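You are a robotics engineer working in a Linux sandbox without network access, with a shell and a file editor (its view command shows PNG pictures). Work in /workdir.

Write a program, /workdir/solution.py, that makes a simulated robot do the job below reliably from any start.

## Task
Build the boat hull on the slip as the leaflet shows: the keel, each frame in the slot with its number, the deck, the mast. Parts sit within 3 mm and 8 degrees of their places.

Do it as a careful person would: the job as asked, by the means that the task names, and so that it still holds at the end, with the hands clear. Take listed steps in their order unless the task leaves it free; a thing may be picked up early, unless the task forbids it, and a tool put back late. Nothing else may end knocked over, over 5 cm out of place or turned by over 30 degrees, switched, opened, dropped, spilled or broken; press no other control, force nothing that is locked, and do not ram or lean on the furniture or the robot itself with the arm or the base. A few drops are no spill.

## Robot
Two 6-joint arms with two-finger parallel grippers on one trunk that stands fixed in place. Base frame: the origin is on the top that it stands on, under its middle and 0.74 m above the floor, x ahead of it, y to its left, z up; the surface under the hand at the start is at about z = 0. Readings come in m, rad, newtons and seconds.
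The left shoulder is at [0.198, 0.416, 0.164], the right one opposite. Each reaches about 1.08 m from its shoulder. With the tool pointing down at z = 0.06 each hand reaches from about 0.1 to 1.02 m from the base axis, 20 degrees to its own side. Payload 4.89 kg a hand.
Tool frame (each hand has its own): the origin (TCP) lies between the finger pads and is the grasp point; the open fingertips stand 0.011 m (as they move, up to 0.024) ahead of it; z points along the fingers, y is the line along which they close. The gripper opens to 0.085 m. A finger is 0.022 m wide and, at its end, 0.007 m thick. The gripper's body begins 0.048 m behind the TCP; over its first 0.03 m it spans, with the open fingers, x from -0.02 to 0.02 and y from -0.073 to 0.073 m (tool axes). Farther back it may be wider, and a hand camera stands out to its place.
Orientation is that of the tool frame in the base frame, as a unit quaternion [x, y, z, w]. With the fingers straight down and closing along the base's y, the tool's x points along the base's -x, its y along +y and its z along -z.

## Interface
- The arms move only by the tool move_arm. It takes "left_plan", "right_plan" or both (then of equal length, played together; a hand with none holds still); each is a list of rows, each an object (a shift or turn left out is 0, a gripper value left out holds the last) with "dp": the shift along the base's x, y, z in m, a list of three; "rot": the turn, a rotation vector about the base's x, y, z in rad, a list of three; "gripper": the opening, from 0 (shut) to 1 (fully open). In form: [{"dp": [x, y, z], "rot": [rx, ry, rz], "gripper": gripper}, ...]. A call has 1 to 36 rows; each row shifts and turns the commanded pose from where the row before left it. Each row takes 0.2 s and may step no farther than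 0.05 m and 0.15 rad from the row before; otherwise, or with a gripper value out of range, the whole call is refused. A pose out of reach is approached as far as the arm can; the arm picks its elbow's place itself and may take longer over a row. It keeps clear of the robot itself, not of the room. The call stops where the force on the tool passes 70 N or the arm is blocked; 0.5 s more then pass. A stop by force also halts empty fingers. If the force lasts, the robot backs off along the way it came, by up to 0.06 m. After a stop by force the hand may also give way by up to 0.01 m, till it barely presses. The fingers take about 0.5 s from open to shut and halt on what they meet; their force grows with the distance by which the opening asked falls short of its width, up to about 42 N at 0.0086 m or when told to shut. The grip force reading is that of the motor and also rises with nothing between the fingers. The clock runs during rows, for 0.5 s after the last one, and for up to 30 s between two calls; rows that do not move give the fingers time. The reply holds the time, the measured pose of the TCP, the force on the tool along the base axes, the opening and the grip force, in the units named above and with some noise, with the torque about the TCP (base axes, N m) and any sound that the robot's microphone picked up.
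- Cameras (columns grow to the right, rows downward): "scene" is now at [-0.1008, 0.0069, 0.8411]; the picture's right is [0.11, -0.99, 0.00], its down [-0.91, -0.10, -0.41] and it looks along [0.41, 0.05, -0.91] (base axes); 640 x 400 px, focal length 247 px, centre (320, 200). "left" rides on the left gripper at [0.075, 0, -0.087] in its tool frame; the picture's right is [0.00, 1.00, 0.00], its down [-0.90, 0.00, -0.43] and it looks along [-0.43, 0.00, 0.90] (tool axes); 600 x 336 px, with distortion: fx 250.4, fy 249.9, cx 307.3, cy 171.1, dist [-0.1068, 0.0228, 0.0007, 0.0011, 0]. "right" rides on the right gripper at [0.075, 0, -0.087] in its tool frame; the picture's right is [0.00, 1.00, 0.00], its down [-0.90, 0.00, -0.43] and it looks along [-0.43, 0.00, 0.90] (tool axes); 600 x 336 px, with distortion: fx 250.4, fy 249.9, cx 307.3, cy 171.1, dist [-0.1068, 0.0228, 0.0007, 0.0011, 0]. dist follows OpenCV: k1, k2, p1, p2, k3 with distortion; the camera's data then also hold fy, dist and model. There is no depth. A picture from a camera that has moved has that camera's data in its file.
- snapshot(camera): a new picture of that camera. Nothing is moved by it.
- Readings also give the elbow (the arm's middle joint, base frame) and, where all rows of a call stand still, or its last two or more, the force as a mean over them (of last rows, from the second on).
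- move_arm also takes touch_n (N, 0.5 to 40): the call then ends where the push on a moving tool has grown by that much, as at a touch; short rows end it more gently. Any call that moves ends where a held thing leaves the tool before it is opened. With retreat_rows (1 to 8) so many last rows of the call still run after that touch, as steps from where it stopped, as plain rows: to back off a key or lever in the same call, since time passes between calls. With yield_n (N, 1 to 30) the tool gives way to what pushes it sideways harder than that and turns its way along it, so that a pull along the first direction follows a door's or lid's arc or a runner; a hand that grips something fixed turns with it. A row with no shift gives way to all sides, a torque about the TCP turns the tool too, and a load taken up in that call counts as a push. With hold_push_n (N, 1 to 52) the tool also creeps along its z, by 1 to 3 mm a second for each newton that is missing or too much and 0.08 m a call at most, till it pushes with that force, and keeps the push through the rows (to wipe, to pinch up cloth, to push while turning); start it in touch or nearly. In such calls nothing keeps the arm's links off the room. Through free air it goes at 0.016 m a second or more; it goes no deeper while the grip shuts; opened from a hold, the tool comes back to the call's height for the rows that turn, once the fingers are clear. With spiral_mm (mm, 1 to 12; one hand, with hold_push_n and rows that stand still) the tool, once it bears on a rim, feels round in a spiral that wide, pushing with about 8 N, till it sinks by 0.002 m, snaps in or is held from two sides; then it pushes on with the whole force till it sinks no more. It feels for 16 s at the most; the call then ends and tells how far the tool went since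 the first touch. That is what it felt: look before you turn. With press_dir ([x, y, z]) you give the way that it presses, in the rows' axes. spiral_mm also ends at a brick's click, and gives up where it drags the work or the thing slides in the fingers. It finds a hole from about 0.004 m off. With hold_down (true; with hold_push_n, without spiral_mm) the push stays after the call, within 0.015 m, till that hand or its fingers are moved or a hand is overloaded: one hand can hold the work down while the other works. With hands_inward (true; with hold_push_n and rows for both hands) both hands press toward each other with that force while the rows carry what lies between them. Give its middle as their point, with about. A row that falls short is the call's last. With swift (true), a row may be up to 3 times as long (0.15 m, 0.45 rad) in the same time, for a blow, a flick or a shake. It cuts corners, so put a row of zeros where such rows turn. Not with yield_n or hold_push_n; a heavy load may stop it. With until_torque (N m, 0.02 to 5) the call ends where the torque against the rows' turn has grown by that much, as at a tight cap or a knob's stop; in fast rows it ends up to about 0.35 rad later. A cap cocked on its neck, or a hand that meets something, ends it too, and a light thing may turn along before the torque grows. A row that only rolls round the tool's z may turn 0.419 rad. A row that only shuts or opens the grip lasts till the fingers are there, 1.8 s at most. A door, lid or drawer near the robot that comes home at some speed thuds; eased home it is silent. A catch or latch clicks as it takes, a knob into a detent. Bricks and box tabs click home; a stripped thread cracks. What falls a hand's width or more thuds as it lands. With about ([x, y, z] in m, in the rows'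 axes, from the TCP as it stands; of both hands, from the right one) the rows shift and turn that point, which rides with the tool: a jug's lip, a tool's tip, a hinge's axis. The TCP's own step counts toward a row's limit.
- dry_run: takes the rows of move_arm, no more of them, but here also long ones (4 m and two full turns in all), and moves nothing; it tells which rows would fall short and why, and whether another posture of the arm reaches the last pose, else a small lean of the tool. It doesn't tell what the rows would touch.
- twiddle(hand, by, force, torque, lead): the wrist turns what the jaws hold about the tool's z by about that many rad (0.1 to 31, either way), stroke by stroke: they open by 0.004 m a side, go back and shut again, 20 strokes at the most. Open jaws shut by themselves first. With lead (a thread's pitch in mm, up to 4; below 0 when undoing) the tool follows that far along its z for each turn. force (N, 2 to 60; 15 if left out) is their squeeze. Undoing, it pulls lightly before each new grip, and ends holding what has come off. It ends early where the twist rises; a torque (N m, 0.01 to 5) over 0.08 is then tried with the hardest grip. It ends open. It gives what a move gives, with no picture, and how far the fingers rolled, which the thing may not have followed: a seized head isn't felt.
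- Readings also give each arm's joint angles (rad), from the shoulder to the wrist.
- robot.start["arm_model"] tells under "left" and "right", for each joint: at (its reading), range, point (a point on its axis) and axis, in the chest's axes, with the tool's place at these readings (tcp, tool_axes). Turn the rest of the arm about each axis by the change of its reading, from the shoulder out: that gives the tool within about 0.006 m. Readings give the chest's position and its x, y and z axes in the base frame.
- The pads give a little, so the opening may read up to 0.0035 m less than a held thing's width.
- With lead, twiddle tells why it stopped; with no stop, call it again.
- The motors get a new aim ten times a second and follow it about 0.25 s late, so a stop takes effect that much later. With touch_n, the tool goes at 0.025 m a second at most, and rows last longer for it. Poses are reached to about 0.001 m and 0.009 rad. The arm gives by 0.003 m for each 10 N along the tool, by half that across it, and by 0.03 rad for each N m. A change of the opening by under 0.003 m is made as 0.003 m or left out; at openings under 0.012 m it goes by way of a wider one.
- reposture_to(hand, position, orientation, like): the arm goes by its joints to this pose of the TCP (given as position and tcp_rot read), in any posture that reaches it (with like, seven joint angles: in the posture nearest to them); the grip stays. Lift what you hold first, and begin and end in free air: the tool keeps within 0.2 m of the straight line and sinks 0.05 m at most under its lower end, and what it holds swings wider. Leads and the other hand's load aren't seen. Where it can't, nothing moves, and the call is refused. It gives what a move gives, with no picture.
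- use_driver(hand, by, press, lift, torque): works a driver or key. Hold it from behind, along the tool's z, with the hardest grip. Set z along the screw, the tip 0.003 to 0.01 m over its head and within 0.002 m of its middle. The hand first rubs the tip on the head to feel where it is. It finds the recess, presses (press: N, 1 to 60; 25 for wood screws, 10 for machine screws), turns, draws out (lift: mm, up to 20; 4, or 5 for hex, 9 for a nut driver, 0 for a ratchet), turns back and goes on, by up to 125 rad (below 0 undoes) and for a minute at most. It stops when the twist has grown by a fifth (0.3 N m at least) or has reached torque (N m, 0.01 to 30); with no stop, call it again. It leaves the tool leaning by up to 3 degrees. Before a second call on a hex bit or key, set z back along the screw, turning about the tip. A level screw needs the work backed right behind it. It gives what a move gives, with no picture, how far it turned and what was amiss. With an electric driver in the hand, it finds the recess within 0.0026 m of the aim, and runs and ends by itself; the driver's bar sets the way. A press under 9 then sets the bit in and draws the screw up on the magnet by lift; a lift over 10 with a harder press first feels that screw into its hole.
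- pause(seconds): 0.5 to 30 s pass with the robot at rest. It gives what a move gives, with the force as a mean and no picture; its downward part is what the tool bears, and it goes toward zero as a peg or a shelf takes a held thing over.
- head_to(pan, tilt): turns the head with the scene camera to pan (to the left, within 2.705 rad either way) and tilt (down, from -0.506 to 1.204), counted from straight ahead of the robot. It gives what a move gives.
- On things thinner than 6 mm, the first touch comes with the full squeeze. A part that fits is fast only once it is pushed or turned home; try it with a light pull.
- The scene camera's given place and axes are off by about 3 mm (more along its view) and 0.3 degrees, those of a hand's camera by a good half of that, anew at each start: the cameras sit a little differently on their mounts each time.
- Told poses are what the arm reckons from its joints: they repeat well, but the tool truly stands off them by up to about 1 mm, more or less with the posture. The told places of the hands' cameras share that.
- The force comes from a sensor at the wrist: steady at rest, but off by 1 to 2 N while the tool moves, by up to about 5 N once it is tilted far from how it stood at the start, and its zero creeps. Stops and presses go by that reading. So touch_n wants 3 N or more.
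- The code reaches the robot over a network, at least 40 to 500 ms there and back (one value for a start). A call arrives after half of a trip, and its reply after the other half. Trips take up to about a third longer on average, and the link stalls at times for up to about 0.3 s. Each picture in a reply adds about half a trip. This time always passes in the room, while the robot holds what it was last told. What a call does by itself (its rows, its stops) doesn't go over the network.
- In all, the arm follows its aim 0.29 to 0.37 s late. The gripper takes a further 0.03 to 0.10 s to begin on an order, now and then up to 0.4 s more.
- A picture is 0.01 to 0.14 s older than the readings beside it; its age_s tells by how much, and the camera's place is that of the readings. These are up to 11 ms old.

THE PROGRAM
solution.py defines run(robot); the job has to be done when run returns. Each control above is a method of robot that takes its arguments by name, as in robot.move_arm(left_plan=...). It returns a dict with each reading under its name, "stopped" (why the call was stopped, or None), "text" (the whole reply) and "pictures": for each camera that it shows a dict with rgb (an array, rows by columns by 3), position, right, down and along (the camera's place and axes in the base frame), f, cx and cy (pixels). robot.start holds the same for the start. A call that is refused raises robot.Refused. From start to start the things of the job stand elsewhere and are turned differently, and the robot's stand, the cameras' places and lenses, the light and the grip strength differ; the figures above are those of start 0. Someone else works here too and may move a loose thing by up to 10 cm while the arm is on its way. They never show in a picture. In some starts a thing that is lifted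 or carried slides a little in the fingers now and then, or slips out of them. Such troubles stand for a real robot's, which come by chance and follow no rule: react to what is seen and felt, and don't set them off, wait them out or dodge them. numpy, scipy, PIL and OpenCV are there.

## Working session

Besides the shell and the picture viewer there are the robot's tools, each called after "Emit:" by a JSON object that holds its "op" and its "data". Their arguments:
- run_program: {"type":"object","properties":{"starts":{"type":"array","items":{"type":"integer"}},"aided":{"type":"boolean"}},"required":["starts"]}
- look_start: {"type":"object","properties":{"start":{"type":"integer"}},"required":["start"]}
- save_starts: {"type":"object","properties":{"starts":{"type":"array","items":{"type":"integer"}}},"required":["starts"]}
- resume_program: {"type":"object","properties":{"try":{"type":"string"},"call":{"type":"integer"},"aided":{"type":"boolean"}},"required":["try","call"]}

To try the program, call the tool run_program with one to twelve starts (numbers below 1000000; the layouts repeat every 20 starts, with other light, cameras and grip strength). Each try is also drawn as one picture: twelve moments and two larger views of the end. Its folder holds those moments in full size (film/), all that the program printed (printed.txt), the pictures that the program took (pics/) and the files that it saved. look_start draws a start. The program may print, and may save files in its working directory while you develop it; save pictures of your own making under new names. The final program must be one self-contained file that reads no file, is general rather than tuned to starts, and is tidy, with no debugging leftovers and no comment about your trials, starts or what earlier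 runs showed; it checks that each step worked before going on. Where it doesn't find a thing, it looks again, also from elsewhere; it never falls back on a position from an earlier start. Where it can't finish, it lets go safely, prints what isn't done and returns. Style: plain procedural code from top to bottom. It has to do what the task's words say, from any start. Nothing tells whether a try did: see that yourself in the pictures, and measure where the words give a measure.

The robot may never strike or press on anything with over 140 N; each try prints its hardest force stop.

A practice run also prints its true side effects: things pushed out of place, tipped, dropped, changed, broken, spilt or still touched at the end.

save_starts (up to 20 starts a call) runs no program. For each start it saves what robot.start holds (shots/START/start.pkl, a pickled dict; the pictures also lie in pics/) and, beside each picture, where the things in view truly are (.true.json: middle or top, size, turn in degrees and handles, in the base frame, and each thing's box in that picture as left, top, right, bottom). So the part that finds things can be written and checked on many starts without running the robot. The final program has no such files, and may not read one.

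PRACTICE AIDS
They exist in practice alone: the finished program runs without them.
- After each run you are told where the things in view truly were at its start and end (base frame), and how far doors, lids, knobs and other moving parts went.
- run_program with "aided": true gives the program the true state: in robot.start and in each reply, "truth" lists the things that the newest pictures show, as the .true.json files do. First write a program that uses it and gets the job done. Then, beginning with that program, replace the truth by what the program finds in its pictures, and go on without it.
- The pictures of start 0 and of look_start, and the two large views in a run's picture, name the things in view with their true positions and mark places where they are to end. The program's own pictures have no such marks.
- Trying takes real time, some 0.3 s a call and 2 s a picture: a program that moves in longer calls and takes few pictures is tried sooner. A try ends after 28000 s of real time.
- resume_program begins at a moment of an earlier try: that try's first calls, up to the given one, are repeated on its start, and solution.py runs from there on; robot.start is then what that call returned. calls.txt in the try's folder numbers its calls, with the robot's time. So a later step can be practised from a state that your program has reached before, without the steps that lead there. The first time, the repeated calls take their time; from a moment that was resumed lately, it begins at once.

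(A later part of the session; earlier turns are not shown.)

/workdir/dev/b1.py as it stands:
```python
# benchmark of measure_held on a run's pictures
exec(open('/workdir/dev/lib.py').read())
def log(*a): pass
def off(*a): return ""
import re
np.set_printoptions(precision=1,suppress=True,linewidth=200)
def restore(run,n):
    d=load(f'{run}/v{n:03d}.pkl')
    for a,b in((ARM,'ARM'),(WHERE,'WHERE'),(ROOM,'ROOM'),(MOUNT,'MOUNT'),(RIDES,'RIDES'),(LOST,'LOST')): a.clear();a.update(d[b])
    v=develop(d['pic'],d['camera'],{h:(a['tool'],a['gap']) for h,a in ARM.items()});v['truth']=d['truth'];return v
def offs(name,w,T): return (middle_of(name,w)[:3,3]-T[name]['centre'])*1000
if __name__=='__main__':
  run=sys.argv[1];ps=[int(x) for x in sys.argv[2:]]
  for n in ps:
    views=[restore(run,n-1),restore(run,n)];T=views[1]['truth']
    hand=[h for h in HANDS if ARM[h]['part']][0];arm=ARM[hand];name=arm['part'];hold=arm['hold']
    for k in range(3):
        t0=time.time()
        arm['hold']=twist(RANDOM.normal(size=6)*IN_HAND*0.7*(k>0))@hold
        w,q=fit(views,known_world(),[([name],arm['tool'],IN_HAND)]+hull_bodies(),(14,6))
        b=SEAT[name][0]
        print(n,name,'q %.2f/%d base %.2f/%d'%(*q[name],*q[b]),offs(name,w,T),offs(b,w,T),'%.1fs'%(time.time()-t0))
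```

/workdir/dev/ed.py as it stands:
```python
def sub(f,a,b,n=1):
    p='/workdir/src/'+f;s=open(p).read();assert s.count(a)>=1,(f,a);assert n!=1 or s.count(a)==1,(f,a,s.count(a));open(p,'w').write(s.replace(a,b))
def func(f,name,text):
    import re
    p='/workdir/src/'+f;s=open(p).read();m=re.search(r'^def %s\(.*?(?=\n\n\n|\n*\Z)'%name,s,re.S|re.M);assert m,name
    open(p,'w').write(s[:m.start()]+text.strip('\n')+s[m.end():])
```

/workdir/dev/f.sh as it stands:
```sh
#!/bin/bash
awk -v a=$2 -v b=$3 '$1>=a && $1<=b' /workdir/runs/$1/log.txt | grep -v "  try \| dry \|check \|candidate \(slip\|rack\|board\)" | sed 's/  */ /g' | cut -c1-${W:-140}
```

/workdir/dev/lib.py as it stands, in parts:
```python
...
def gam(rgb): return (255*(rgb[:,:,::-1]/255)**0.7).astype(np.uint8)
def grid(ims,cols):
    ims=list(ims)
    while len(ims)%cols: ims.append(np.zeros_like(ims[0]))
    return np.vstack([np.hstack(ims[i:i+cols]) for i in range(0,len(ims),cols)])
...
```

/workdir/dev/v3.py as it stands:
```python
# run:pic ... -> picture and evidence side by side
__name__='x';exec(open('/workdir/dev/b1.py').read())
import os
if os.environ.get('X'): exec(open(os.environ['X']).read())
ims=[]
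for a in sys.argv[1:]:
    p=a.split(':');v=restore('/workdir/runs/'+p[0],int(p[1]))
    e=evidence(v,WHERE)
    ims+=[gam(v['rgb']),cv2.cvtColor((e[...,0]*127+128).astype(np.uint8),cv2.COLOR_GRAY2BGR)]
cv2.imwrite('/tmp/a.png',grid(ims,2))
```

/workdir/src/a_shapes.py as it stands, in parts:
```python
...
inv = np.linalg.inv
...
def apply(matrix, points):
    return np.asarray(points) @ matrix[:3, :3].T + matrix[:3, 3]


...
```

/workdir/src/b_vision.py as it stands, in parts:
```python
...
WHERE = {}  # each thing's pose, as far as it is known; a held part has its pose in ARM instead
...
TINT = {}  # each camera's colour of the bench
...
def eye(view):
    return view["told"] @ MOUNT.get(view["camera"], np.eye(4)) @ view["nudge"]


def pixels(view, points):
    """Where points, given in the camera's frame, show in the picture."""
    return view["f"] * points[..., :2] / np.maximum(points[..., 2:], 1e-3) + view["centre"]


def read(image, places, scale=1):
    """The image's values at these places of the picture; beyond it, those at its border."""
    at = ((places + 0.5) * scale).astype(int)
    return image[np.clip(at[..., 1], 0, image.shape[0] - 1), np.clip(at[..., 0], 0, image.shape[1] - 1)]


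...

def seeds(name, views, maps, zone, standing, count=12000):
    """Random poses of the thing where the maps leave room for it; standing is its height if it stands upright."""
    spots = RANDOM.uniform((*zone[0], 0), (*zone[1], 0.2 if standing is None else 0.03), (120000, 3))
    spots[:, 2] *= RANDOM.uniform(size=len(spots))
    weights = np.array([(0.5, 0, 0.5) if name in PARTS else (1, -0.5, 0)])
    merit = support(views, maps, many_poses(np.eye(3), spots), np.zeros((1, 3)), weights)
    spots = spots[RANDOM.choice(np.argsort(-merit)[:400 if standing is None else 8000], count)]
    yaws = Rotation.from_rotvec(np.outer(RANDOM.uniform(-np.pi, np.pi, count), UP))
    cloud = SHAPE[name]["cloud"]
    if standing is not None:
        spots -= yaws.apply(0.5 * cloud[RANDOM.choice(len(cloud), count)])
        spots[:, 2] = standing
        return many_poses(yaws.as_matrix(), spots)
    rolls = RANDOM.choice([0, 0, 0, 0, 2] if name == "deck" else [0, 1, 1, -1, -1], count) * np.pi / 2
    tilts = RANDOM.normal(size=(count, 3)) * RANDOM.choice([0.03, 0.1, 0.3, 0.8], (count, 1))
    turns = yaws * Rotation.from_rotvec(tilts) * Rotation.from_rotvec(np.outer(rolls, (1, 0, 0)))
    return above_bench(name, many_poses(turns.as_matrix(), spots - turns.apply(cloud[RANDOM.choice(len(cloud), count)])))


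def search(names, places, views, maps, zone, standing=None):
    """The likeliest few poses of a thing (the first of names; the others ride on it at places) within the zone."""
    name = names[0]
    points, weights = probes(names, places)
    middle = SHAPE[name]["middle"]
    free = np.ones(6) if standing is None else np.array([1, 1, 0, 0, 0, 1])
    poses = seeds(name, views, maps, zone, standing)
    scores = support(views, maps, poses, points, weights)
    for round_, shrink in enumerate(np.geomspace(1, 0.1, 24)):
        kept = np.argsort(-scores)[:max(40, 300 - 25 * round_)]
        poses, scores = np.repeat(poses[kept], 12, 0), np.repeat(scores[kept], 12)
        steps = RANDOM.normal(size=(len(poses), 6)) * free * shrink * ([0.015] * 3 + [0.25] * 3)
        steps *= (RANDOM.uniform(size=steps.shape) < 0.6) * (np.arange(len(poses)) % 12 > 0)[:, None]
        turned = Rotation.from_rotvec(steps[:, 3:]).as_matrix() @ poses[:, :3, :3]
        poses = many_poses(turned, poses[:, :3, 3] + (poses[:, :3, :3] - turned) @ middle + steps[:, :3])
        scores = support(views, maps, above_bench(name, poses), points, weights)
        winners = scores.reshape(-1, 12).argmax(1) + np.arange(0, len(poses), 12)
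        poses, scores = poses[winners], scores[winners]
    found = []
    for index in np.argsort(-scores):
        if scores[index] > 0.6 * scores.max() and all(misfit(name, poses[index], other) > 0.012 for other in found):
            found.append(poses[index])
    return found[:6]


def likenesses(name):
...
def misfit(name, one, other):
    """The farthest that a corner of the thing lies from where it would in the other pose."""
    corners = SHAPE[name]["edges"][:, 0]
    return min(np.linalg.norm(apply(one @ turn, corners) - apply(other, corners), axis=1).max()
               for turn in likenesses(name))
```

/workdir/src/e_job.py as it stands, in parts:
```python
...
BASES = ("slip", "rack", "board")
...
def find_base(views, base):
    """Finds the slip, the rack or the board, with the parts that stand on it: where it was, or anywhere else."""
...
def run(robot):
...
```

Emit:
{"op": "run_program", "data": {"starts": [20,29,30,34,35,36], "aided": true}}

```text
start 20: the program ran to its end; ended at 85 s after 66 calls; force stops 0; side effects: none; picture: runs/021_start20/film.png
truly, at the start (base frame, m): building slip middle [0.254, 0.055, 0.025], turned 21.0 degrees; boat keel middle [0.311, -0.145, 0.051], turned -8.0 degrees; bow frame middle [0.35, 0.434, 0.038], turned -91.0 degrees; fore frame middle [0.212, 0.436, 0.038], turned -91.0 degrees; midship frame middle [0.396, 0.434, 0.038], turned -91.0 degrees; aft frame middle [0.304, 0.435, 0.038], turned -91.0 degrees; stern frame middle [0.258, 0.435, 0.038], turned -91.0 degrees; boat deck middle [0.296, -0.236, 0.021], turned 172.0 degrees; boat mast middle [0.165, -0.272, 0.099], turned -98.0 degrees; leaflet middle [0.519, 1.035, 0.303], turned -90.0 degrees; leaflet middle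 [0.566, 0.163, 0.133], turned -95.0 degrees; keel and deck board middle [0.301, -0.21, 0.017], turned -98.0 degrees
truly, at the end (base frame, m): building slip middle [0.254, 0.055, 0.025], turned 21.0 degrees; boat keel middle [0.311, -0.145, 0.051], turned -8.0 degrees; bow frame middle [0.35, 0.434, 0.038], turned -91.0 degrees; fore frame middle [0.212, 0.436, 0.038], turned -91.0 degrees; midship frame middle [0.396, 0.434, 0.038], turned -91.0 degrees; aft frame middle [0.304, 0.435, 0.038], turned -91.0 degrees; stern frame middle [0.258, 0.435, 0.038], turned -91.0 degrees; boat deck middle [0.296, -0.236, 0.021], turned 172.0 degrees; boat mast middle [0.165, -0.272, 0.099], turned -98.0 degrees; leaflet middle [0.566, 0.163, 0.133], turned -95.0 degrees; keel and deck board middle [0.301, -0.21, 0.017], turned -98.0 degrees; frame rack board middle [0.304, 0.435, 0.016], turned -91.0 degrees; lime spindle blank middle [0.613, -0.35, 0.023], turned -169.0 degrees; cherry spindle blank middle [0.605, -0.435, 0.018], turned 174.0 degrees; walnut spindle blank middle [0.59, -0.51, 0.021], turned -178.0 degrees
Not done: the slip, the rack and the board were not all found. Nothing was touched.

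start 29: the program ran to its end; ended at 1197 s after 641 calls; force stops 0; side effects: none; picture: runs/021_start29/film.png
truly, at the start (base frame, m): building slip middle [0.307, 0.079, 0.025], turned 134.0 degrees; boat keel middle [0.366, -0.199, 0.051], turned -9.0 degrees; bow frame middle [0.406, 0.36, 0.038], turned -106.0 degrees; fore frame middle [0.274, 0.399, 0.038], turned -106.0 degrees; midship frame middle [0.45, 0.347, 0.038], turned -106.0 degrees; aft frame middle [0.362, 0.373, 0.038], turned -106.0 degrees; stern frame middle [0.318, 0.386, 0.038], turned -106.0 degrees; boat deck middle [0.349, -0.29, 0.021], turned 171.0 degrees; boat mast middle [0.218, -0.323, 0.099], turned -99.0 degrees; leaflet middle [0.63, 0.06, 0.133], turned -90.0 degrees; leaflet middle [0.569, 0.985, 0.303], turned -90.0 degrees; keel and deck board middle [0.354, -0.264, 0.017], turned -99.0 degrees; oak bowl blank middle [0.665, 0.635, 0.017], turned -126.0 degrees
truly, at the end (base frame, m): building slip middle [0.307, 0.079, 0.025], turned 134.0 degrees; boat keel middle [0.303, 0.083, 0.055], turned 134.0 degrees; bow frame middle [0.248, 0.139, 0.058], turned -136.0 degrees; fore frame middle [0.279, 0.108, 0.058], turned 44.0 degrees; midship frame middle [0.31, 0.076, 0.058], turned -136.0 degrees; aft frame middle [0.34, 0.045, 0.058], turned -136.0 degrees; stern frame middle [0.371, 0.014, 0.058], turned -136.0 degrees; boat deck middle [0.304, 0.083, 0.101], turned 134.0 degrees; boat mast middle [0.294, 0.092, 0.135], turned -56.0 degrees; frame rack board middle [0.358, 0.374, 0.016], turned -106.0 degrees; keel and deck board middle [0.354, -0.264, 0.017], turned -99.0 degrees; lime spindle blank middle [0.663, -0.4, 0.023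], turned -169.0 degrees; cherry spindle blank middle [0.655, -0.485, 0.018], turned 174.0 degrees; walnut spindle blank middle [0.64, -0.56, 0.021], turned -178.0 degrees; pear bowl blank middle [0.68, 0.515, 0.021], turned -171.0 degrees; leaflet middle [0.63, 0.06, 0.133], turned -90.0 degrees
The keel slipped out of the right hand.
The frame 1 slipped out of the left hand.
The frame 2 slipped out of the left hand.
The frame 4 slipped out of the left hand.
The frame 5 slipped out of the left hand.
The deck slipped out of the right hand.
The mast slipped out of the right hand.
The hull is built.

start 30: the program ran to its end; ended at 1670 s after 771 calls; force stops 0; side effects: none; picture: runs/021_start30/film.png
truly, at the start (base frame, m): building slip middle [0.305, -0.106, 0.025], turned 7.0 degrees; boat keel middle [0.352, -0.224, 0.051], turned -3.0 degrees; bow frame middle [0.401, 0.249, 0.038], turned -100.0 degrees; fore frame middle [0.265, 0.274, 0.038], turned -100.0 degrees; midship frame middle [0.446, 0.241, 0.038], turned -100.0 degrees; aft frame middle [0.356, 0.257, 0.038], turned -100.0 degrees; stern frame middle [0.31, 0.266, 0.038], turned -100.0 degrees; boat deck middle [0.345, -0.317, 0.021], turned 177.0 degrees; boat mast middle [0.218, -0.364, 0.099], turned -93.0 degrees; leaflet middle [0.639, 0.115, 0.133], turned -89.0 degrees; pear bowl blank middle [0.68, 0.465, 0.021], turned -171.0 degrees; frame rack board middle [0.356, 0.257, 0.016], turned -100.0 degrees; oak bowl blank middle [0.665, 0.585, 0.017], turned -126.0 degrees; keel and deck board middle [0.348, -0.29, 0.017], turned -93.0 degrees
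truly, at the end (base frame, m): building slip middle [0.305, -0.106, 0.025], turned 7.0 degrees; boat keel middle [0.31, -0.105, 0.055], turned 7.0 degrees; bow frame middle [0.389, -0.096, 0.058], turned 97.0 degrees; fore frame middle [0.345, -0.101, 0.058], turned 97.0 degrees; midship frame middle [0.301, -0.107, 0.058], turned 97.0 degrees; aft frame middle [0.258, -0.112, 0.058], turned 97.0 degrees; stern frame middle [0.214, -0.117, 0.058], turned -83.0 degrees; boat deck middle [0.31, -0.105, 0.101], turned 7.0 degrees; boat mast middle [0.321, -0.102, 0.135], turned -111.0 degrees; keel and deck board middle [0.348, -0.291, 0.017], turned -93.0 degrees; frame rack board middle [0.355, 0.257, 0.016], turned -101.0 degrees; lime spindle blank middle [0.663, -0.45, 0.023], turned -169.0 degrees; leaflet middle [0.639, 0.115, 0.133], turned -89.0 degrees; pear bowl blank middle [0.68, 0.465, 0.021], turned -171.0 degrees; cherry spindle blank middle [0.655, -0.535, 0.018], turned 174.0 degrees
The keel slipped out of the right hand.
The frame 1 slipped out of the left hand.
The frame 3 slipped out of the left hand.
The frame 4 slipped out of the left hand.
The frame 5 slipped out of the left hand.
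The frame 5 slipped out of the right hand.
The deck slipped out of the right hand.
The mast slipped out of the right hand.
The hull is built.

start 34: the program ran to its end; ended at 2294 s after 1193 calls; force stops 0; side effects: none; picture: runs/021_start34/film.png
truly, at the start (base frame, m): building slip middle [0.294, -0.094, 0.025], turned 175.0 degrees; boat keel middle [0.34, -0.214, 0.051], turned 4.0 degrees; bow frame middle [0.391, 0.292, 0.038], turned -89.0 degrees; fore frame middle [0.253, 0.29, 0.038], turned -89.0 degrees; midship frame middle [0.437, 0.292, 0.038], turned -89.0 degrees; aft frame middle [0.345, 0.291, 0.038], turned -89.0 degrees; stern frame middle [0.299, 0.29, 0.038], turned -89.0 degrees; boat deck middle [0.374, -0.393, 0.021], turned -95.0 degrees; boat mast middle [0.223, -0.369, 0.099], turned -86.0 degrees; leaflet middle [0.623, 0.003, 0.133], turned -93.0 degrees; pear bowl blank middle [0.68, 0.465, 0.021], turned -171.0 degrees; oak bowl blank middle [0.665, 0.585, 0.017], turned -126.0 degrees; frame rack board middle [0.345, 0.291, 0.016], turned -89.0 degrees; keel and deck board middle [0.344, -0.28, 0.017], turned -86.0 degrees
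truly, at the end (base frame, m): building slip middle [0.294, -0.094, 0.025], turned 175.0 degrees; boat keel middle [0.29, -0.093, 0.055], turned 175.0 degrees; bow frame middle [0.212, -0.086, 0.058], turned 85.0 degrees; fore frame middle [0.255, -0.09, 0.058], turned 85.0 degrees; midship frame middle [0.299, -0.094, 0.058], turned -95.0 degrees; aft frame middle [0.405, 0.239, 0.032], turned -87.0 degrees; stern frame middle [0.3, 0.29, 0.038], turned -89.0 degrees; boat deck middle [0.374, -0.393, 0.021], turned -95.0 degrees; boat mast middle [0.223, -0.369, 0.099], turned -86.0 degrees; frame rack board middle [0.346, 0.291, 0.016], turned -89.0 degrees; keel and deck board middle [0.344, -0.28, 0.017], turned -86.0 degrees; lime spindle blank middle [0.663, -0.45, 0.023], turned -169.0 degrees; pear bowl blank middle [0.68, 0.465, 0.021], turned -171.0 degrees; cherry spindle blank middle [0.655, -0.535, 0.018], turned 174.0 degrees
The keel slipped out of the right hand.
The frame 1 slipped out of the left hand.
The frame 2 slipped out of the left hand.
The frame 3 slipped out of the left hand.
The frame 4 slipped out of the left hand.
Not done: frame 4, frame 5, deck, mast.

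start 35: the program ran to its end; ended at 1115 s after 594 calls; force stops 0; side effects: none; picture: runs/021_start35/film.png
truly, at the start (base frame, m): building slip middle [0.348, 0.027, 0.025], turned -176.0 degrees; boat keel middle [0.338, -0.326, 0.051], turned 2.0 degrees; bow frame middle [0.386, 0.195, 0.038], turned -86.0 degrees; fore frame middle [0.249, 0.185, 0.038], turned -86.0 degrees; midship frame middle [0.432, 0.199, 0.038], turned -86.0 degrees; aft frame middle [0.34, 0.192, 0.038], turned -86.0 degrees; stern frame middle [0.295, 0.189, 0.038], turned -86.0 degrees; boat deck middle [0.387, -0.455, 0.021], turned -167.0 degrees; leaflet middle [0.643, -0.087, 0.133], turned -90.0 degrees; frame rack board middle [0.34, 0.192, 0.016], turned -86.0 degrees; pear bowl blank middle [0.68, 0.365, 0.021], turned -171.0 degrees; keel and deck board middle [0.339, -0.392, 0.017], turned -88.0 degrees
truly, at the end (base frame, m): building slip middle [0.348, 0.027, 0.025], turned -176.0 degrees; boat keel middle [0.342, 0.027, 0.055], turned -176.0 degrees; bow frame middle [0.264, 0.022, 0.058], turned -86.0 degrees; fore frame middle [0.308, 0.025, 0.058], turned -86.0 degrees; midship frame middle [0.351, 0.028, 0.058], turned -86.0 degrees; aft frame middle [0.395, 0.03, 0.058], turned -86.0 degrees; stern frame middle [0.439, 0.033, 0.058], turned 94.0 degrees; boat deck middle [0.343, 0.027, 0.101], turned -177.0 degrees; boat mast middle [0.329, 0.026, 0.135], turned -54.0 degrees; keel and deck board middle [0.339, -0.392, 0.017], turned -88.0 degrees; frame rack board middle [0.34, 0.192, 0.016], turned -86.0 degrees; pear bowl blank middle [0.68, 0.365, 0.021], turned -171.0 degrees; leaflet middle [0.643, -0.087, 0.133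], turned -90.0 degrees; lime spindle blank middle [0.663, -0.55, 0.023], turned -169.0 degrees; oak bowl blank middle [0.665, 0.485, 0.017], turned -126.0 degrees
The keel slipped out of the right hand.
The frame 1 slipped out of the left hand.
The frame 2 slipped out of the left hand.
The frame 4 slipped out of the left hand.
The frame 5 slipped out of the left hand.
The deck slipped out of the right hand.
The mast slipped out of the right hand.
The hull is built.

start 36: the program ran to its end; ended at 2071 s after 1066 calls; force stops 0; side effects: none; picture: runs/021_start36/film.png
truly, at the start (base frame, m): building slip middle [0.297, 0.068, 0.025], turned -121.0 degrees; boat keel middle [0.366, -0.164, 0.051], turned 0.0 degrees; bow frame middle [0.403, 0.332, 0.038], turned -89.0 degrees; fore frame middle [0.265, 0.329, 0.038], turned -89.0 degrees; midship frame middle [0.449, 0.333, 0.038], turned -89.0 degrees; aft frame middle [0.357, 0.331, 0.038], turned -89.0 degrees; stern frame middle [0.311, 0.33, 0.038], turned -89.0 degrees; boat deck middle [0.364, -0.257, 0.021], turned 180.0 degrees; boat mast middle [0.239, -0.31, 0.099], turned -90.0 degrees; leaflet middle [0.63, 0.06, 0.133], turned -90.0 degrees; oak bowl blank middle [0.665, 0.635, 0.017], turned -126.0 degrees; pear bowl blank middle [0.68, 0.515, 0.021], turned -171.0 degrees; keel and deck board middle [0.365, -0.23, 0.017], turned -90.0 degrees; frame rack board middle [0.357, 0.331, 0.016], turned -89.0 degrees; leaflet middle [0.569, 0.985, 0.303], turned -90.0 degrees
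truly, at the end (base frame, m): building slip middle [0.297, 0.068, 0.025], turned -121.0 degrees; boat keel middle [0.294, 0.063, 0.055], turned -121.0 degrees; bow frame middle [0.254, -0.005, 0.058], turned 149.0 degrees; fore frame middle [0.276, 0.033, 0.058], turned 149.0 degrees; midship frame middle [0.299, 0.07, 0.058], turned 148.0 degrees; aft frame middle [0.321, 0.108, 0.058], turned -30.0 degrees; stern frame middle [0.344, 0.146, 0.058], turned -31.0 degrees; boat deck middle [0.294, 0.063, 0.101], turned -121.0 degrees; boat mast middle [0.287, 0.052, 0.135], turned 136.0 degrees; frame rack board middle [0.356, 0.331, 0.016], turned -89.0 degrees; keel and deck board middle [0.365, -0.23, 0.017], turned -90.0 degrees; lime spindle blank middle [0.663, -0.4, 0.023], turned -169.0 degrees; cherry spindle blank middle [0.655, -0.485, 0.018], turned 174.0 degrees; walnut spindle blank middle [0.64, -0.56, 0.021], turned -178.0 degrees; pear bowl blank middle [0.68, 0.515, 0.021], turned -171.0 degrees; leaflet middle [0.63, 0.06, 0.133], turned -90.0 degrees
The keel slipped out of the left hand.
The frame 1 slipped out of the left hand.
The frame 2 slipped out of the left hand.
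The frame 4 slipped out of the left hand.
The frame 5 slipped out of the left hand.
The deck slipped out of the right hand.
The mast slipped out of the right hand.
The hull is built.
```

```bash
cd /workdir && N=8 python3 dev/sum.py 021
```

```text
## 021_start20 84.7 #66 p18 END cpu 48 | dry 0 noway 0 lineups 0 | Not done: the slip, the rack and the board were not all found. Nothing was touched.
## 021_start29 1197.4 #634 p172 END cpu 445 | dry 6 noway 1 lineups 21 | The hull is built.
    958.0 #491 p132 MOVED deck [0.349, -0.291, 0.021] 171.0 -> [0.345, -0.261, 0.021] 170.0 0
   1100.8 #572 p153 MOVED mast [0.27, 0.151, 0.097] 141.0 -> [0.238, 0.178, 0.097] -40.0 90
   1165.9 #610 p163 MOVED mast [0.238, 0.178, 0.097] -40.0 -> [0.237, 0.178, 0.097] -42.0 90
   keel @80.6 pr!LprHl | frame 1 @266.9 p!Lpl | frame 2 @396.1 p!Lpl | frame 4 @570.5 pl!LplHr | frame 5 @725.9 pl!Lpl | deck @863.5 p!LpLpr | mast @1073.2 pr!Lpl
## 021_start30 1669.5 #764 p188 END cpu 524 | dry 0 noway 0 lineups 17 | The hull is built.
    795.1 #358 p92 MOVED frame 4 [0.329, 0.259, 0.055] -99.0 -> [0.335, 0.26, 0.05] -102.0 49
    798.7 #360 p92 MOVED frame 4 [0.335, 0.26, 0.05] -102.0 -> [0.334, 0.258, 0.05] -100.0 51
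    805.0 #364 p92 MOVED frame 4 [0.334, 0.258, 0.05] -101.0 -> [0.334, 0.255, 0.051] -100.0 53
   1211.0 #537 p131 MOVED frame 5 [0.318, -0.026, 0.003] 9.0 -> [0.319, -0.009, 0.003] 9.0 90
   1217.1 #541 p131 MOVED frame 5 [0.318, -0.009, 0.003] 9.0 -> [0.318, 0.008, 0.003] 9.0 90
   1659.0 #760 p188 seat error mast [-1.9 2.4 0.3] [-1.4 -1.2 -0. ] proud 0.5
   keel @80.4 p!Lpr | frame 1 @243.3 pl!LplHr | frame 3 @475.7 pl!LplHr | frame 4 @658.9 pl!LpDLpl | frame 5 @947.5 pl!LplHrLpDLplHr | deck @1354.0 p!Lpr | mast @1493.4 pr!LprHl
## 021_start34 2292.3 #1188 p250 END cpu 867 | dry 42 noway 7 lineups 11 | Not done: frame 4, frame 5, deck, mast.
    523.7 #269 p66 MOVED frame 2 [0.299, 0.219, 0.011] -159.0 -> [0.3, 0.214, 0.009] -159.0 80
    919.2 #457 p102 MOVED frame 2 [0.299, 0.217, 0.011] -159.0 -> [0.3, 0.21, 0.009] -157.0 81
   1026.7 #514 p111 MOVED frame 2 [0.299, 0.21, 0.01] -158.0 -> [0.301, 0.205, 0.008] -157.0 82
   1498.6 #766 p169 MOVED frame 4 [0.405, 0.268, 0.032] -89.0 -> [0.405, 0.265, 0.033] -87.0 135
   1499.7 #767 p169 MOVED frame 4 [0.405, 0.265, 0.033] -87.0 -> [0.406, 0.265, 0.032] -89.0 137
   1597.6 #815 p178 MOVED frame 4 [0.406, 0.266, 0.032] -89.0 -> [0.405, 0.26, 0.033] -86.0 133
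   1598.8 #816 p178 MOVED frame 4 [0.405, 0.26, 0.033] -86.0 -> [0.406, 0.262, 0.032] -89.0 137
   1692.6 #864 p187 MOVED frame 4 [0.406, 0.261, 0.032] -89.0 -> [0.404, 0.256, 0.033] -85.0 131
   keel @80.3 pr!LprHl | frame 1 @269.9 pl!Lpl | frame 2 @398.6 pl!LpDLpDLpDLpDLpDLpDLprHl | frame 3 @1171.6 p!Lpl | frame 4 @1302.5 pl!LpDLpDLpDLpDLpDLpDLpDLpDLpDLpDLp
## 021_start35 1115.2 #588 p160 END cpu 425 | dry 0 noway 0 lineups 19 | The hull is built.
    842.5 #443 p120 lowered to 23.0 firm False spiral to 2.6
   keel @79.7 pr!LplHr | frame 1 @273.0 p!Lpl | frame 2 @391.5 pLpl | frame 4 @564.0 p!Lpl | frame 5 @691.8 pl!LplHr | deck @851.3 p!Lpr | mast @977.6 pr!Lpr
## 021_start36 2070.9 #1059 p248 END cpu 655 | dry 0 noway 0 lineups 21 | The hull is built.
    727.9 #353 p94 MOVED frame 4 [0.359, 0.263, 0.011] 169.0 -> [0.368, 0.255, 0.009] 170.0 79
    835.2 #399 p103 MOVED frame 4 [0.369, 0.255, 0.009] 170.0 -> [0.381, 0.25, 0.008] 170.0 80
    840.8 #403 p103 MOVED frame 4 [0.381, 0.25, 0.008] 170.0 -> [0.392, 0.247, 0.008] 170.0 81
    846.5 #407 p103 MOVED frame 4 [0.392, 0.247, 0.008] 170.0 -> [0.4, 0.244, 0.008] 170.0 82
    852.2 #411 p103 MOVED frame 4 [0.4, 0.244, 0.008] 170.0 -> [0.406, 0.238, 0.008] 171.0 84
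    854.9 #413 p103 MOVED frame 4 [0.406, 0.238, 0.007] 171.0 -> [0.406, 0.238, 0.01] 171.0 87
    858.0 #415 p103 MOVED frame 4 [0.406, 0.238, 0.01] 171.0 -> [0.407, 0.236, 0.007] 172.0 83
    956.6 #457 p112 MOVED frame 4 [0.407, 0.236, 0.007] 172.0 -> [0.41, 0.234, 0.007] 174.0 87
   keel @81.8 p!Lpl | frame 1 @247.2 pl!LprHl | frame 2 @422.1 p!Lpl | frame 4 @606.9 pl!LpDLpDLpDLpDLpDLpDLprHl | frame 5 @1441.0 pl!LplHr | deck @1599.3 pr!LpDLprHHHl | mast @1941.4 pr!Lpr
```

```bash
cd /workdir && cut -c1-150 runs/021_start20/log.txt | grep -v "slip\|board" | head -30; python3 dev/v3.py 021_start20:1 021_start20:3 021_start20:9
```

```text
  23.2 #22 p6    candidate rack [ 0.334 -0.186  0.016] 0.35 9.4 off(29.8 -621.0 -0.1 tilt 0/0) None
  23.2 #22 p6    candidate rack [ 0.326 -0.245  0.016] 0.26 0.0 off(22.1 -680.4 -0.0 tilt 0/0) None
  23.2 #22 p6    candidate rack [ 0.334 -0.186  0.016] 0.34 6.7 off(29.9 -620.5 -0.0 tilt 0/0) None
  23.2 #22 p6    candidate rack [ 0.381 -0.248  0.016] 0.35 17.4 off(76.9 -683.0 0.0 tilt 0/0) None
  52.0 #44 p12    candidate rack [ 0.327 -0.239  0.016] 0.20 0.0 off(22.8 -674.4 0.0 tilt 0/0) None
  84.7 #66 p18    candidate rack [ 0.326 -0.249  0.016] 0.18 0.0 off(22.4 -684.4 -0.1 tilt 0/0) None
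  84.7 #66 p18 END cpu 48
```

View /tmp/a.png

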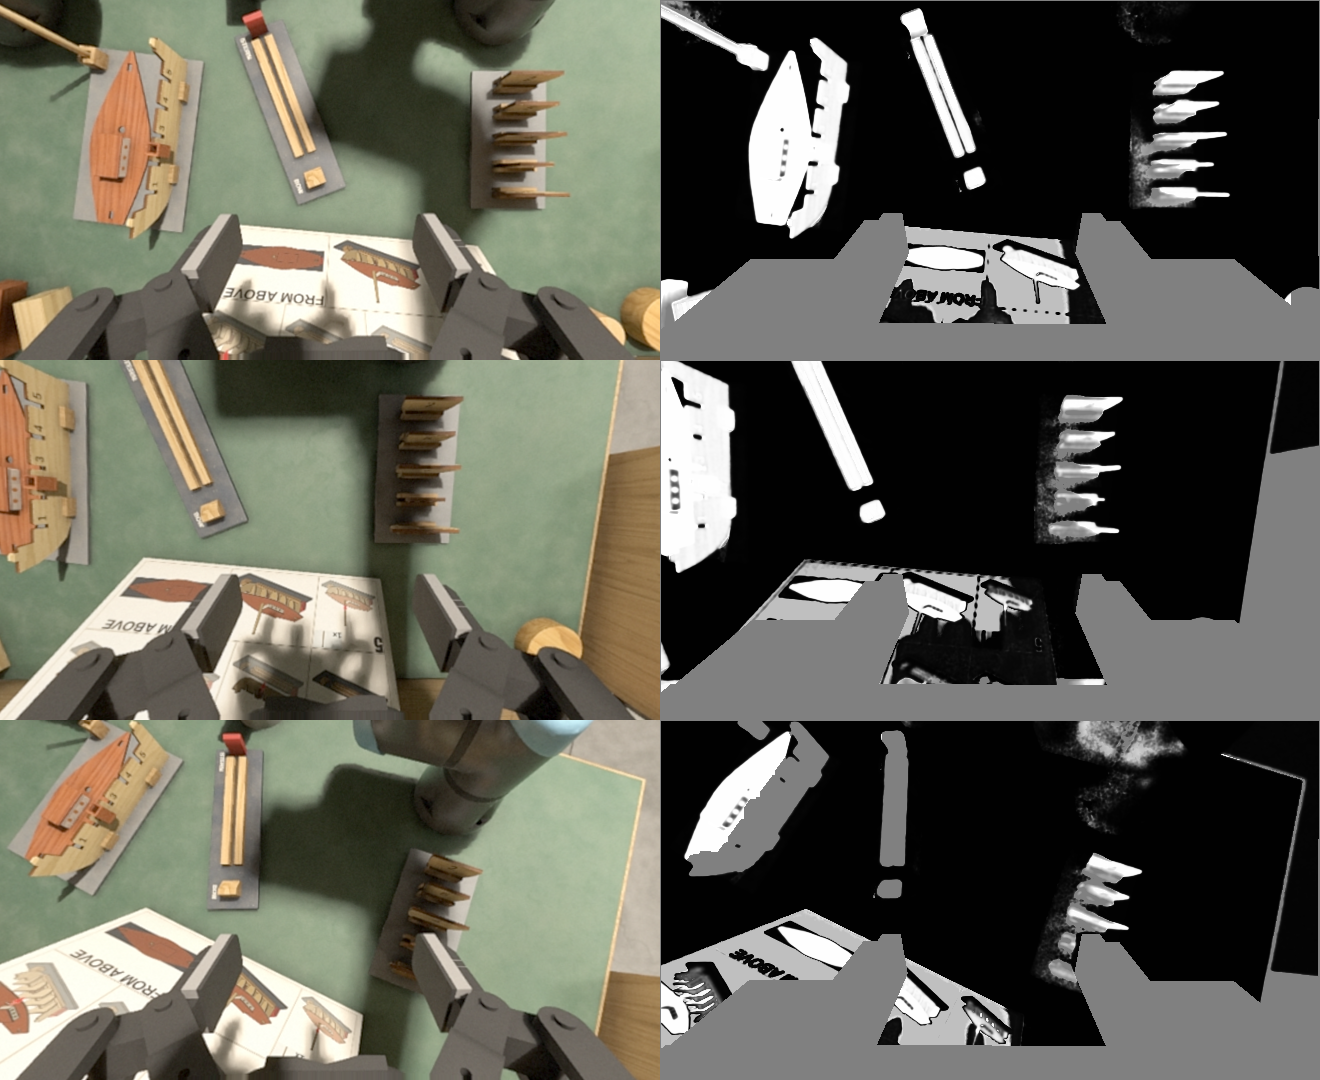

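```bash
cd /workdir && cat > dev/b7.py <<'E'
# benchmark of base searches on the first six pictures of runs
import os;os.environ['OMP_NUM_THREADS']=os.environ['OPENBLAS_NUM_THREADS']='1'
__name__='x';exec(open('/workdir/dev/b1.py').read());__name__='__main__'
cv2.setNumThreads(1)
if os.environ.get('X'): exec(open(os.environ['X']).read())
def one(run):
    global RANDOM
    RANDOM=np.random.default_rng(int(os.environ.get('SEED',0)));t0=time.time();TINT.clear()
    views=[restore(run,n) for n in range(1,7)];T=views[-1]['truth'];out=[]
    for base in BASES:
        for order in ([base],):
            WHERE.clear();ok=find_base(views,base)
            e=np.linalg.norm(offs(base,WHERE,T)[:2]) if ok and base in T else -1
            yaw=(np.degrees(np.arctan2(WHERE[base][1,0],WHERE[base][0,0]))-T[base]['yaw']-(90 if base=='board' else 0)) if ok and base in T else 0
            yaw=abs((yaw+90)%180-90) if base=='rack' else abs((yaw+180)%360-180)
            if not(0<=e<5 and yaw<3): out.append('%s e %.0f yaw %.0f'%(base,e,yaw))
    return run[-11:],out,time.time()-t0
C=[r for r in sorted(sum([glob.glob('/workdir/runs/'+r+'*') for r in sys.argv[1:]],[])) if os.path.exists(r+'/v006.pkl')]
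import multiprocessing as mp
with mp.Pool(2) as p: R=p.map(one,C,1)
print(len(R),'%.1fs'%np.mean([r[2] for r in R]),[r[:2] for r in R if r[1]])
E
time python3 dev/b7.py 014 015 016 017 018 019 021
cat > /tmp/e.py <<'E'
exec(open('/workdir/dev/ed.py').read())
sub('b_vision.py','''def seeds(name,''','''def fittest(scores, positions, count):
    """The indices of the best scores: of the best overall, and of the best in each of many patches of the bench."""
    order = np.argsort(-scores)
    patches, ranks = np.floor(positions[order, :2] / 0.15) @ (1, 100), np.zeros(len(order))
    for patch in np.unique(patches):
        ranks[patches == patch] = np.arange((patches == patch).sum())
    return order[(np.arange(len(order)) < 0.7 * count) | (ranks < count / 16)][:2 * count]


def seeds(name,''')
sub('b_vision.py','RANDOM.choice(np.argsort(-merit)[:400 if standing is None else 8000], count)','RANDOM.choice(fittest(merit, spots, 300 if standing is None else 8000), count)')
sub('b_vision.py','standing, count=12000','standing, count=20000')
sub('b_vision.py','kept = np.argsort(-scores)[:max(40, 300 - 25 * round_)]','kept = fittest(scores, poses[:, :3] @ np.r_[middle, 1], max(40, 300 - 25 * round_))')
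sub('b_vision.py','''    found = []
    for index in np.argsort(-scores):
        if scores[index] > 0.6 * scores.max() and all(misfit(name, poses[index], other) > 0.012 for other in found):
            found.append(poses[index])
    return found[:6]
''','''    found = []
    for share, apart, most in ((0.6, 0.012, 5), (0.25, 0.1, 8)):
        for index in np.argsort(-scores):
            if len(found) < most and scores[index] > share * scores.max():
                found += [poses[index]] if all(misfit(name, poses[index], other) > apart for other in found) else []
    return found
''')
E
python3 /tmp/e.py
```

```text
38 6.1s [('/014_start0', ['rack e -1 yaw 0']), ('/015_start0', ['rack e -1 yaw 0']), ('018_start32', ['rack e -1 yaw 0']), ('021_start20', ['rack e -1 yaw 0'])]
real	1m59.803s
user	3m51.484s
sys	0m1.322s
```

```bash
cd /workdir && time python3 dev/b7.py 014 015 016 017 018 019 021
```

```text
38 16.6s []
real	5m19.225s
user	10m24.153s
sys	0m1.641s
```

```bash
cd /workdir && grep -h "takes\| drag \|take frame" runs/021_start34/log.txt | cut -c1-130 | sed -n 9,32p; python3 - <<'E'
__name__='x';exec(open('/workdir/dev/b1.py').read())
ims=[]
for run,n,name in(('021_start34',65,'frame 2'),('021_start34',66,'frame 2'),('021_start34',168,'frame 4'),('021_start34',169,'frame 4'),('021_start36',93,'frame 4'),('021_start36',94,'frame 4')):
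    v=restore('/workdir/runs/'+run,n);p=pixels(v,apply(inv(eye(v)),np.array([v['truth'][name]['centre']])))[0]
    im=cv2.getRectSubPix(gam(v['rgb']),(240,160),tuple(map(float,p)));ims.append(cv2.resize(im,None,fx=2,fy=2,interpolation=cv2.INTER_CUBIC))
cv2.imwrite('/tmp/a.png',grid(ims,2))
E
```

```text
 486.9 #254 p66 takes 0 options 0
 486.9 #254 p66 drag frame 2 left [0.299 0.217 0.037] [ 0. -0. -1.] [-0.   -0.07  0.  ]
 593.3 #305 p75 takes 0 options 0
 593.3 #305 p75 drag frame 2 left [0.3   0.212 0.036] [ 0. -0. -1.] [-0.   -0.07  0.  ]
 691.0 #354 p84 takes 0 options 0
 691.0 #354 p84 drag frame 2 left [0.3   0.213 0.036] [ 0. -0. -1.] [-0.   -0.07  0.  ]
 791.5 #403 p93 takes 0 options 0
 791.5 #403 p93 drag frame 2 left [0.3   0.214 0.036] [ 0. -0. -1.] [-0.   -0.07  0.  ]
 882.0 #442 p102 takes 0 options 0
 882.0 #442 p102 drag frame 2 left [0.3   0.215 0.036] [ 0. -0. -1.] [-0.   -0.07  0.  ]
 989.6 #499 p111 takes 0 options 0
 989.6 #499 p111 drag frame 2 left [0.3   0.208 0.036] [ 0. -0. -1.] [-0.   -0.07  0.  ]
1101.5 #562 p120 takes 4 options 4
1101.5 #562 p120 take frame 2 right cost 2.0 [0.291 0.198 0.025] [-0.01  0.16 -0.99]
1171.6 #602 p130 takes 59 options 51
1171.6 #602 p130 take frame 3 left cost 0.0 [0.438 0.292 0.074] [-0. -0. -1.]
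1259.0 #645 p140 takes 59 options 51
1259.0 #645 p140 take frame 3 left cost 0.0 [0.437 0.291 0.075] [-0.01  0.   -1.  ]
1302.5 #672 p150 takes 59 options 59
1302.5 #672 p150 take frame 4 left cost 0.0 [0.346 0.291 0.074] [-0. -0. -1.]
1391.3 #716 p160 takes 0 options 0
1391.3 #716 p160 drag frame 4 left [0.39  0.272 0.078] [ 0. -0. -1.] [-0.   -0.14  0.  ]
1478.2 #759 p169 takes 0 options 0
1478.2 #759 p169 drag frame 4 left [0.391 0.27  0.077] [ 0. -0. -1.] [-0.   -0.14  0.  ]
```

View /tmp/a.png

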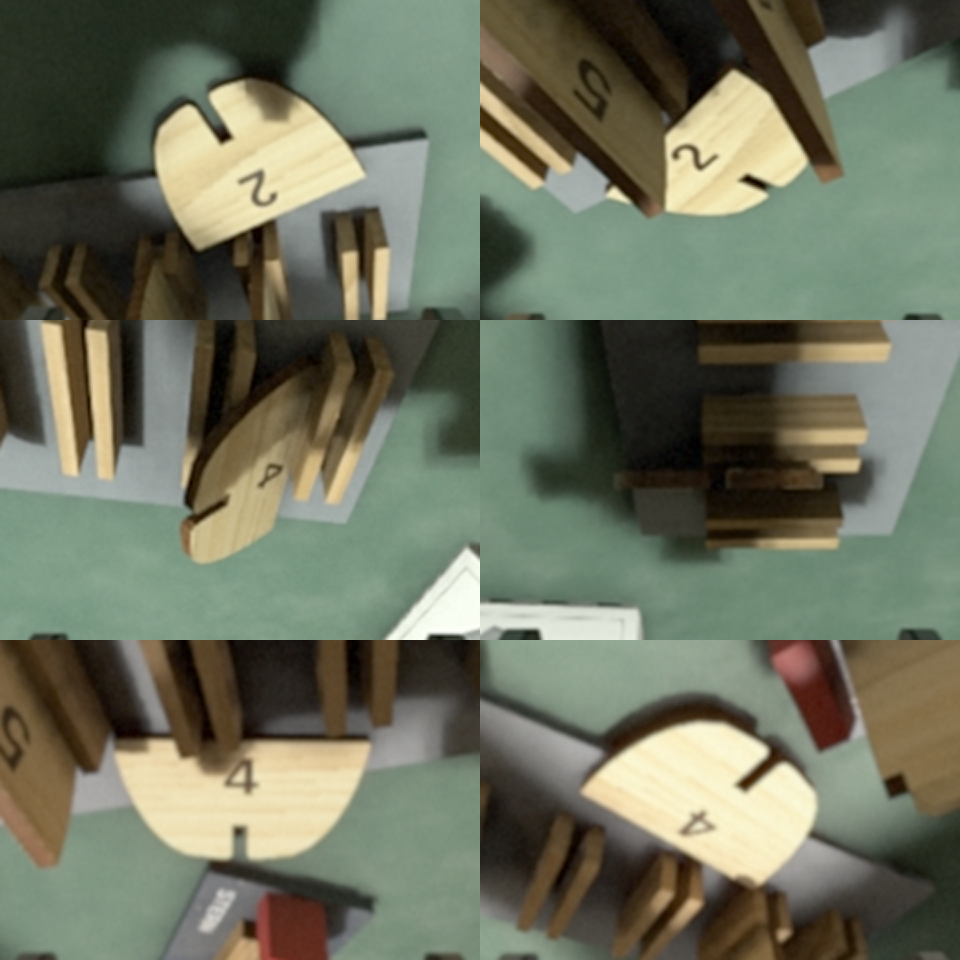

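```bash
cd /workdir && W=210 dev/f.sh 021_start34 486 530 | grep -v candidate | sed 's/the force on the tool changed by as much as was asked; the commanded pose now l/TOUCH/'; W=210 dev/f.sh 021_start34 595 640 | grep -v candidate| sed 's/the force on the tool changed by as much as was asked; the commanded pose now l/TOUCH/';  W=210 dev/f.sh 021_start36 690 735 | grep -v candidate| sed 's/the force on the tool changed by as much as was asked; the commanded pose now l/TOUCH/'; ls runs/021_start34; sed -n 262,275p runs/021_start34/calls.txt | cut -c1-250
```

```text
 486.9 #254 p66 which frame 2 [('2', 216), ('3', 56), ('4', 77), ('5', 38)]
 486.9 #254 p66 == frame 2 attempt 3 hand None lost []
 486.9 #254 p66 seat error frame 2 [-312.9 15.8 -47.6] [ 71.2 -40.5 -56.6] proud -15.6
 486.9 #254 p66 takes 0 options 0
 486.9 #254 p66 drag frame 2 left [0.299 0.217 0.037] [ 0. -0. -1.] [-0. -0.07 0. ]
 509.7 #259 p66 STOP stopped in row 5 (left hand): TOUCHi [[-0.5, -0.3, 0.3]]
 515.3 #263 p66 STOP stopped in row 5 (left hand): TOUCHi [[0.1, -0.6, 1.4]]
 520.8 #267 p66 STOP stopped in row 4 (left hand): TOUCHi [[0.1, -0.6, 0.9]]
 523.7 #269 p66 MOVED frame 2 [0.299, 0.219, 0.011] -159.0 -> [0.3, 0.214, 0.009] -159.0 80
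 526.6 #271 p66 STOP stopped in row 5 (left hand): TOUCHi [[-0.1, -0.1, 1.3]]
 529.3 #273 p66 STOP stopped in row 4 (left hand): TOUCHi [[-1.3, -1.9, 3.8]]
 614.9 #310 p75 STOP stopped in row 5 (left hand): TOUCHi [[0.6, -0.8, 0.8]]
 620.5 #314 p75 STOP stopped in row 5 (left hand): TOUCHi [[-0.3, 0.1, 0.4]]
 622.9 #316 p75 STOP stopped in row 3 (left hand): TOUCHi [[-1.6, -1.6, 3.8]]
 624.6 #317 p75 == frame 2 attempt 6 hand None lost ['frame 2']
 697.1 #344 p94 which frame 4 [('4', 189), ('5', 10)]
 697.1 #344 p94 == frame 4 attempt 3 hand None lost []
 697.1 #344 p94 seat error frame 4 [-47.4 152.3 -46.7] [-88.3 -15.4 16.5] proud -30.0
 697.1 #344 p94 takes 0 options 0
 697.1 #344 p94 drag frame 4 right [0.358 0.262 0.038] [ 0. 0. -1.] [ 0.028 -0.028 0. ]
 724.7 #351 p94 STOP stopped in row 5 (right hand): TOUCH [[-0.5, 0.3, 0.9]]
 727.9 #353 p94 MOVED frame 4 [0.359, 0.263, 0.011] 169.0 -> [0.368, 0.255, 0.009] 170.0 79
 730.4 #355 p94 STOP stopped in row 4 (right hand): TOUCH [[-0.7, 0.2, 0.7]]
calls.txt
film
film.png
log.txt
pics
printed.txt
solution.py
v001.pkl
v002.pkl
v003.pkl
v004.pkl
v005.pkl
v006.pkl
v007.pkl
v008.pkl
v009.pkl
v010.pkl
v011.pkl
v012.pkl
v013.pkl
v014.pkl
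v015.pkl
v016.pkl
v017.pkl
v018.pkl
v019.pkl
v020.pkl
v021.pkl
v022.pkl
v023.pkl
v024.pkl
v025.pkl
v026.pkl
v027.pkl
v028.pkl
v029.pkl
v030.pkl
v031.pkl
v032.pkl
v033.pkl
v034.pkl
v035.pkl
v036.pkl
v037.pkl
v038.pkl
v039.pkl
v040.pkl
v041.pkl
v042.pkl
v043.pkl
v044.pkl
v045.pkl
v046.pkl
v047.pkl
v048.pkl
v049.pkl
v050.pkl
v051.pkl
v052.pkl
v053.pkl
v054.pkl
v055.pkl
v056.pkl
v057.pkl
v058.pkl
v059.pkl
v060.pkl
v061.pkl
v062.pkl
v063.pkl
v064.pkl
v065.pkl
v066.pkl
v067.pkl
v068.pkl
v069.pkl
v070.pkl
v071.pkl
v072.pkl
v073.pkl
v074.pkl
v075.pkl
v076.pkl
v077.pkl
v078.pkl
v079.pkl
v080.pkl
v081.pkl
v082.pkl
v083.pkl
v084.pkl
v085.pkl
v086.pkl
v087.pkl
v088.pkl
v089.pkl
v090.pkl
v091.pkl
v092.pkl
v093.pkl
v094.pkl
v095.pkl
v096.pkl
v097.pkl
v098.pkl
v099.pkl
v100.pkl
v101.pkl
v102.pkl
v103.pkl
v104.pkl
v105.pkl
v106.pkl
v107.pkl
v108.pkl
v109.pkl
v110.pkl
v111.pkl
v112.pkl
v113.pkl
v114.pkl
v115.pkl
v116.pkl
v117.pkl
v118.pkl
v119.pkl
v120.pkl
v121.pkl
v122.pkl
v123.pkl
v124.pkl
v125.pkl
v126.pkl
v127.pkl
v128.pkl
v129.pkl
v130.pkl
v131.pkl
v132.pkl
v133.pkl
v134.pkl
v135.pkl
v136.pkl
v137.pkl
v138.pkl
v139.pkl
v140.pkl
v141.pkl
v142.pkl
v143.pkl
v144.pkl
v145.pkl
v146.pkl
v147.pkl
v148.pkl
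v149.pkl
v150.pkl
v151.pkl
v152.pkl
v153.pkl
v154.pkl
v155.pkl
v156.pkl
v157.pkl
v158.pkl
v159.pkl
v160.pkl
v161.pkl
v162.pkl
v163.pkl
v164.pkl
v165.pkl
v166.pkl
v167.pkl
v168.pkl
v169.pkl
v170.pkl
v171.pkl
v172.pkl
v173.pkl
v174.pkl
v175.pkl
v176.pkl
v177.pkl
v178.pkl
v179.pkl
v180.pkl
v181.pkl
v182.pkl
v183.pkl
v184.pkl
v185.pkl
v186.pkl
v187.pkl
v188.pkl
v189.pkl
v190.pkl
v191.pkl
v192.pkl
v193.pkl
v194.pkl
v195.pkl
v196.pkl
v197.pkl
v198.pkl
v199.pkl
v200.pkl
v201.pkl
v202.pkl
v203.pkl
v204.pkl
v205.pkl
v206.pkl
v207.pkl
v208.pkl
v209.pkl
v210.pkl
v211.pkl
v212.pkl
v213.pkl
v214.pkl
v215.pkl
v216.pkl
v217.pkl
v218.pkl
v219.pkl
v220.pkl
v221.pkl
v222.pkl
v223.pkl
v224.pkl
v225.pkl
v226.pkl
v227.pkl
v228.pkl
v229.pkl
v230.pkl
v231.pkl
v232.pkl
v233.pkl
v234.pkl
v235.pkl
v236.pkl
v237.pkl
v238.pkl
v239.pkl
v240.pkl
v241.pkl
v242.pkl
v243.pkl
v244.pkl
v245.pkl
v246.pkl
v247.pkl
v248.pkl
v249.pkl
v250.pkl
262 509.7 s move_arm
263 510.8 s move_arm
264 512.6 s move_arm
265 513.7 s move_arm
266 515.3 s move_arm
267 516.4 s move_arm
268 518.2 s move_arm
269 519.3 s move_arm
270 520.8 s move_arm
271 521.9 s move_arm
272 523.7 s move_arm
273 524.9 s move_arm
274 526.6 s move_arm
275 527.7 s move_arm
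```

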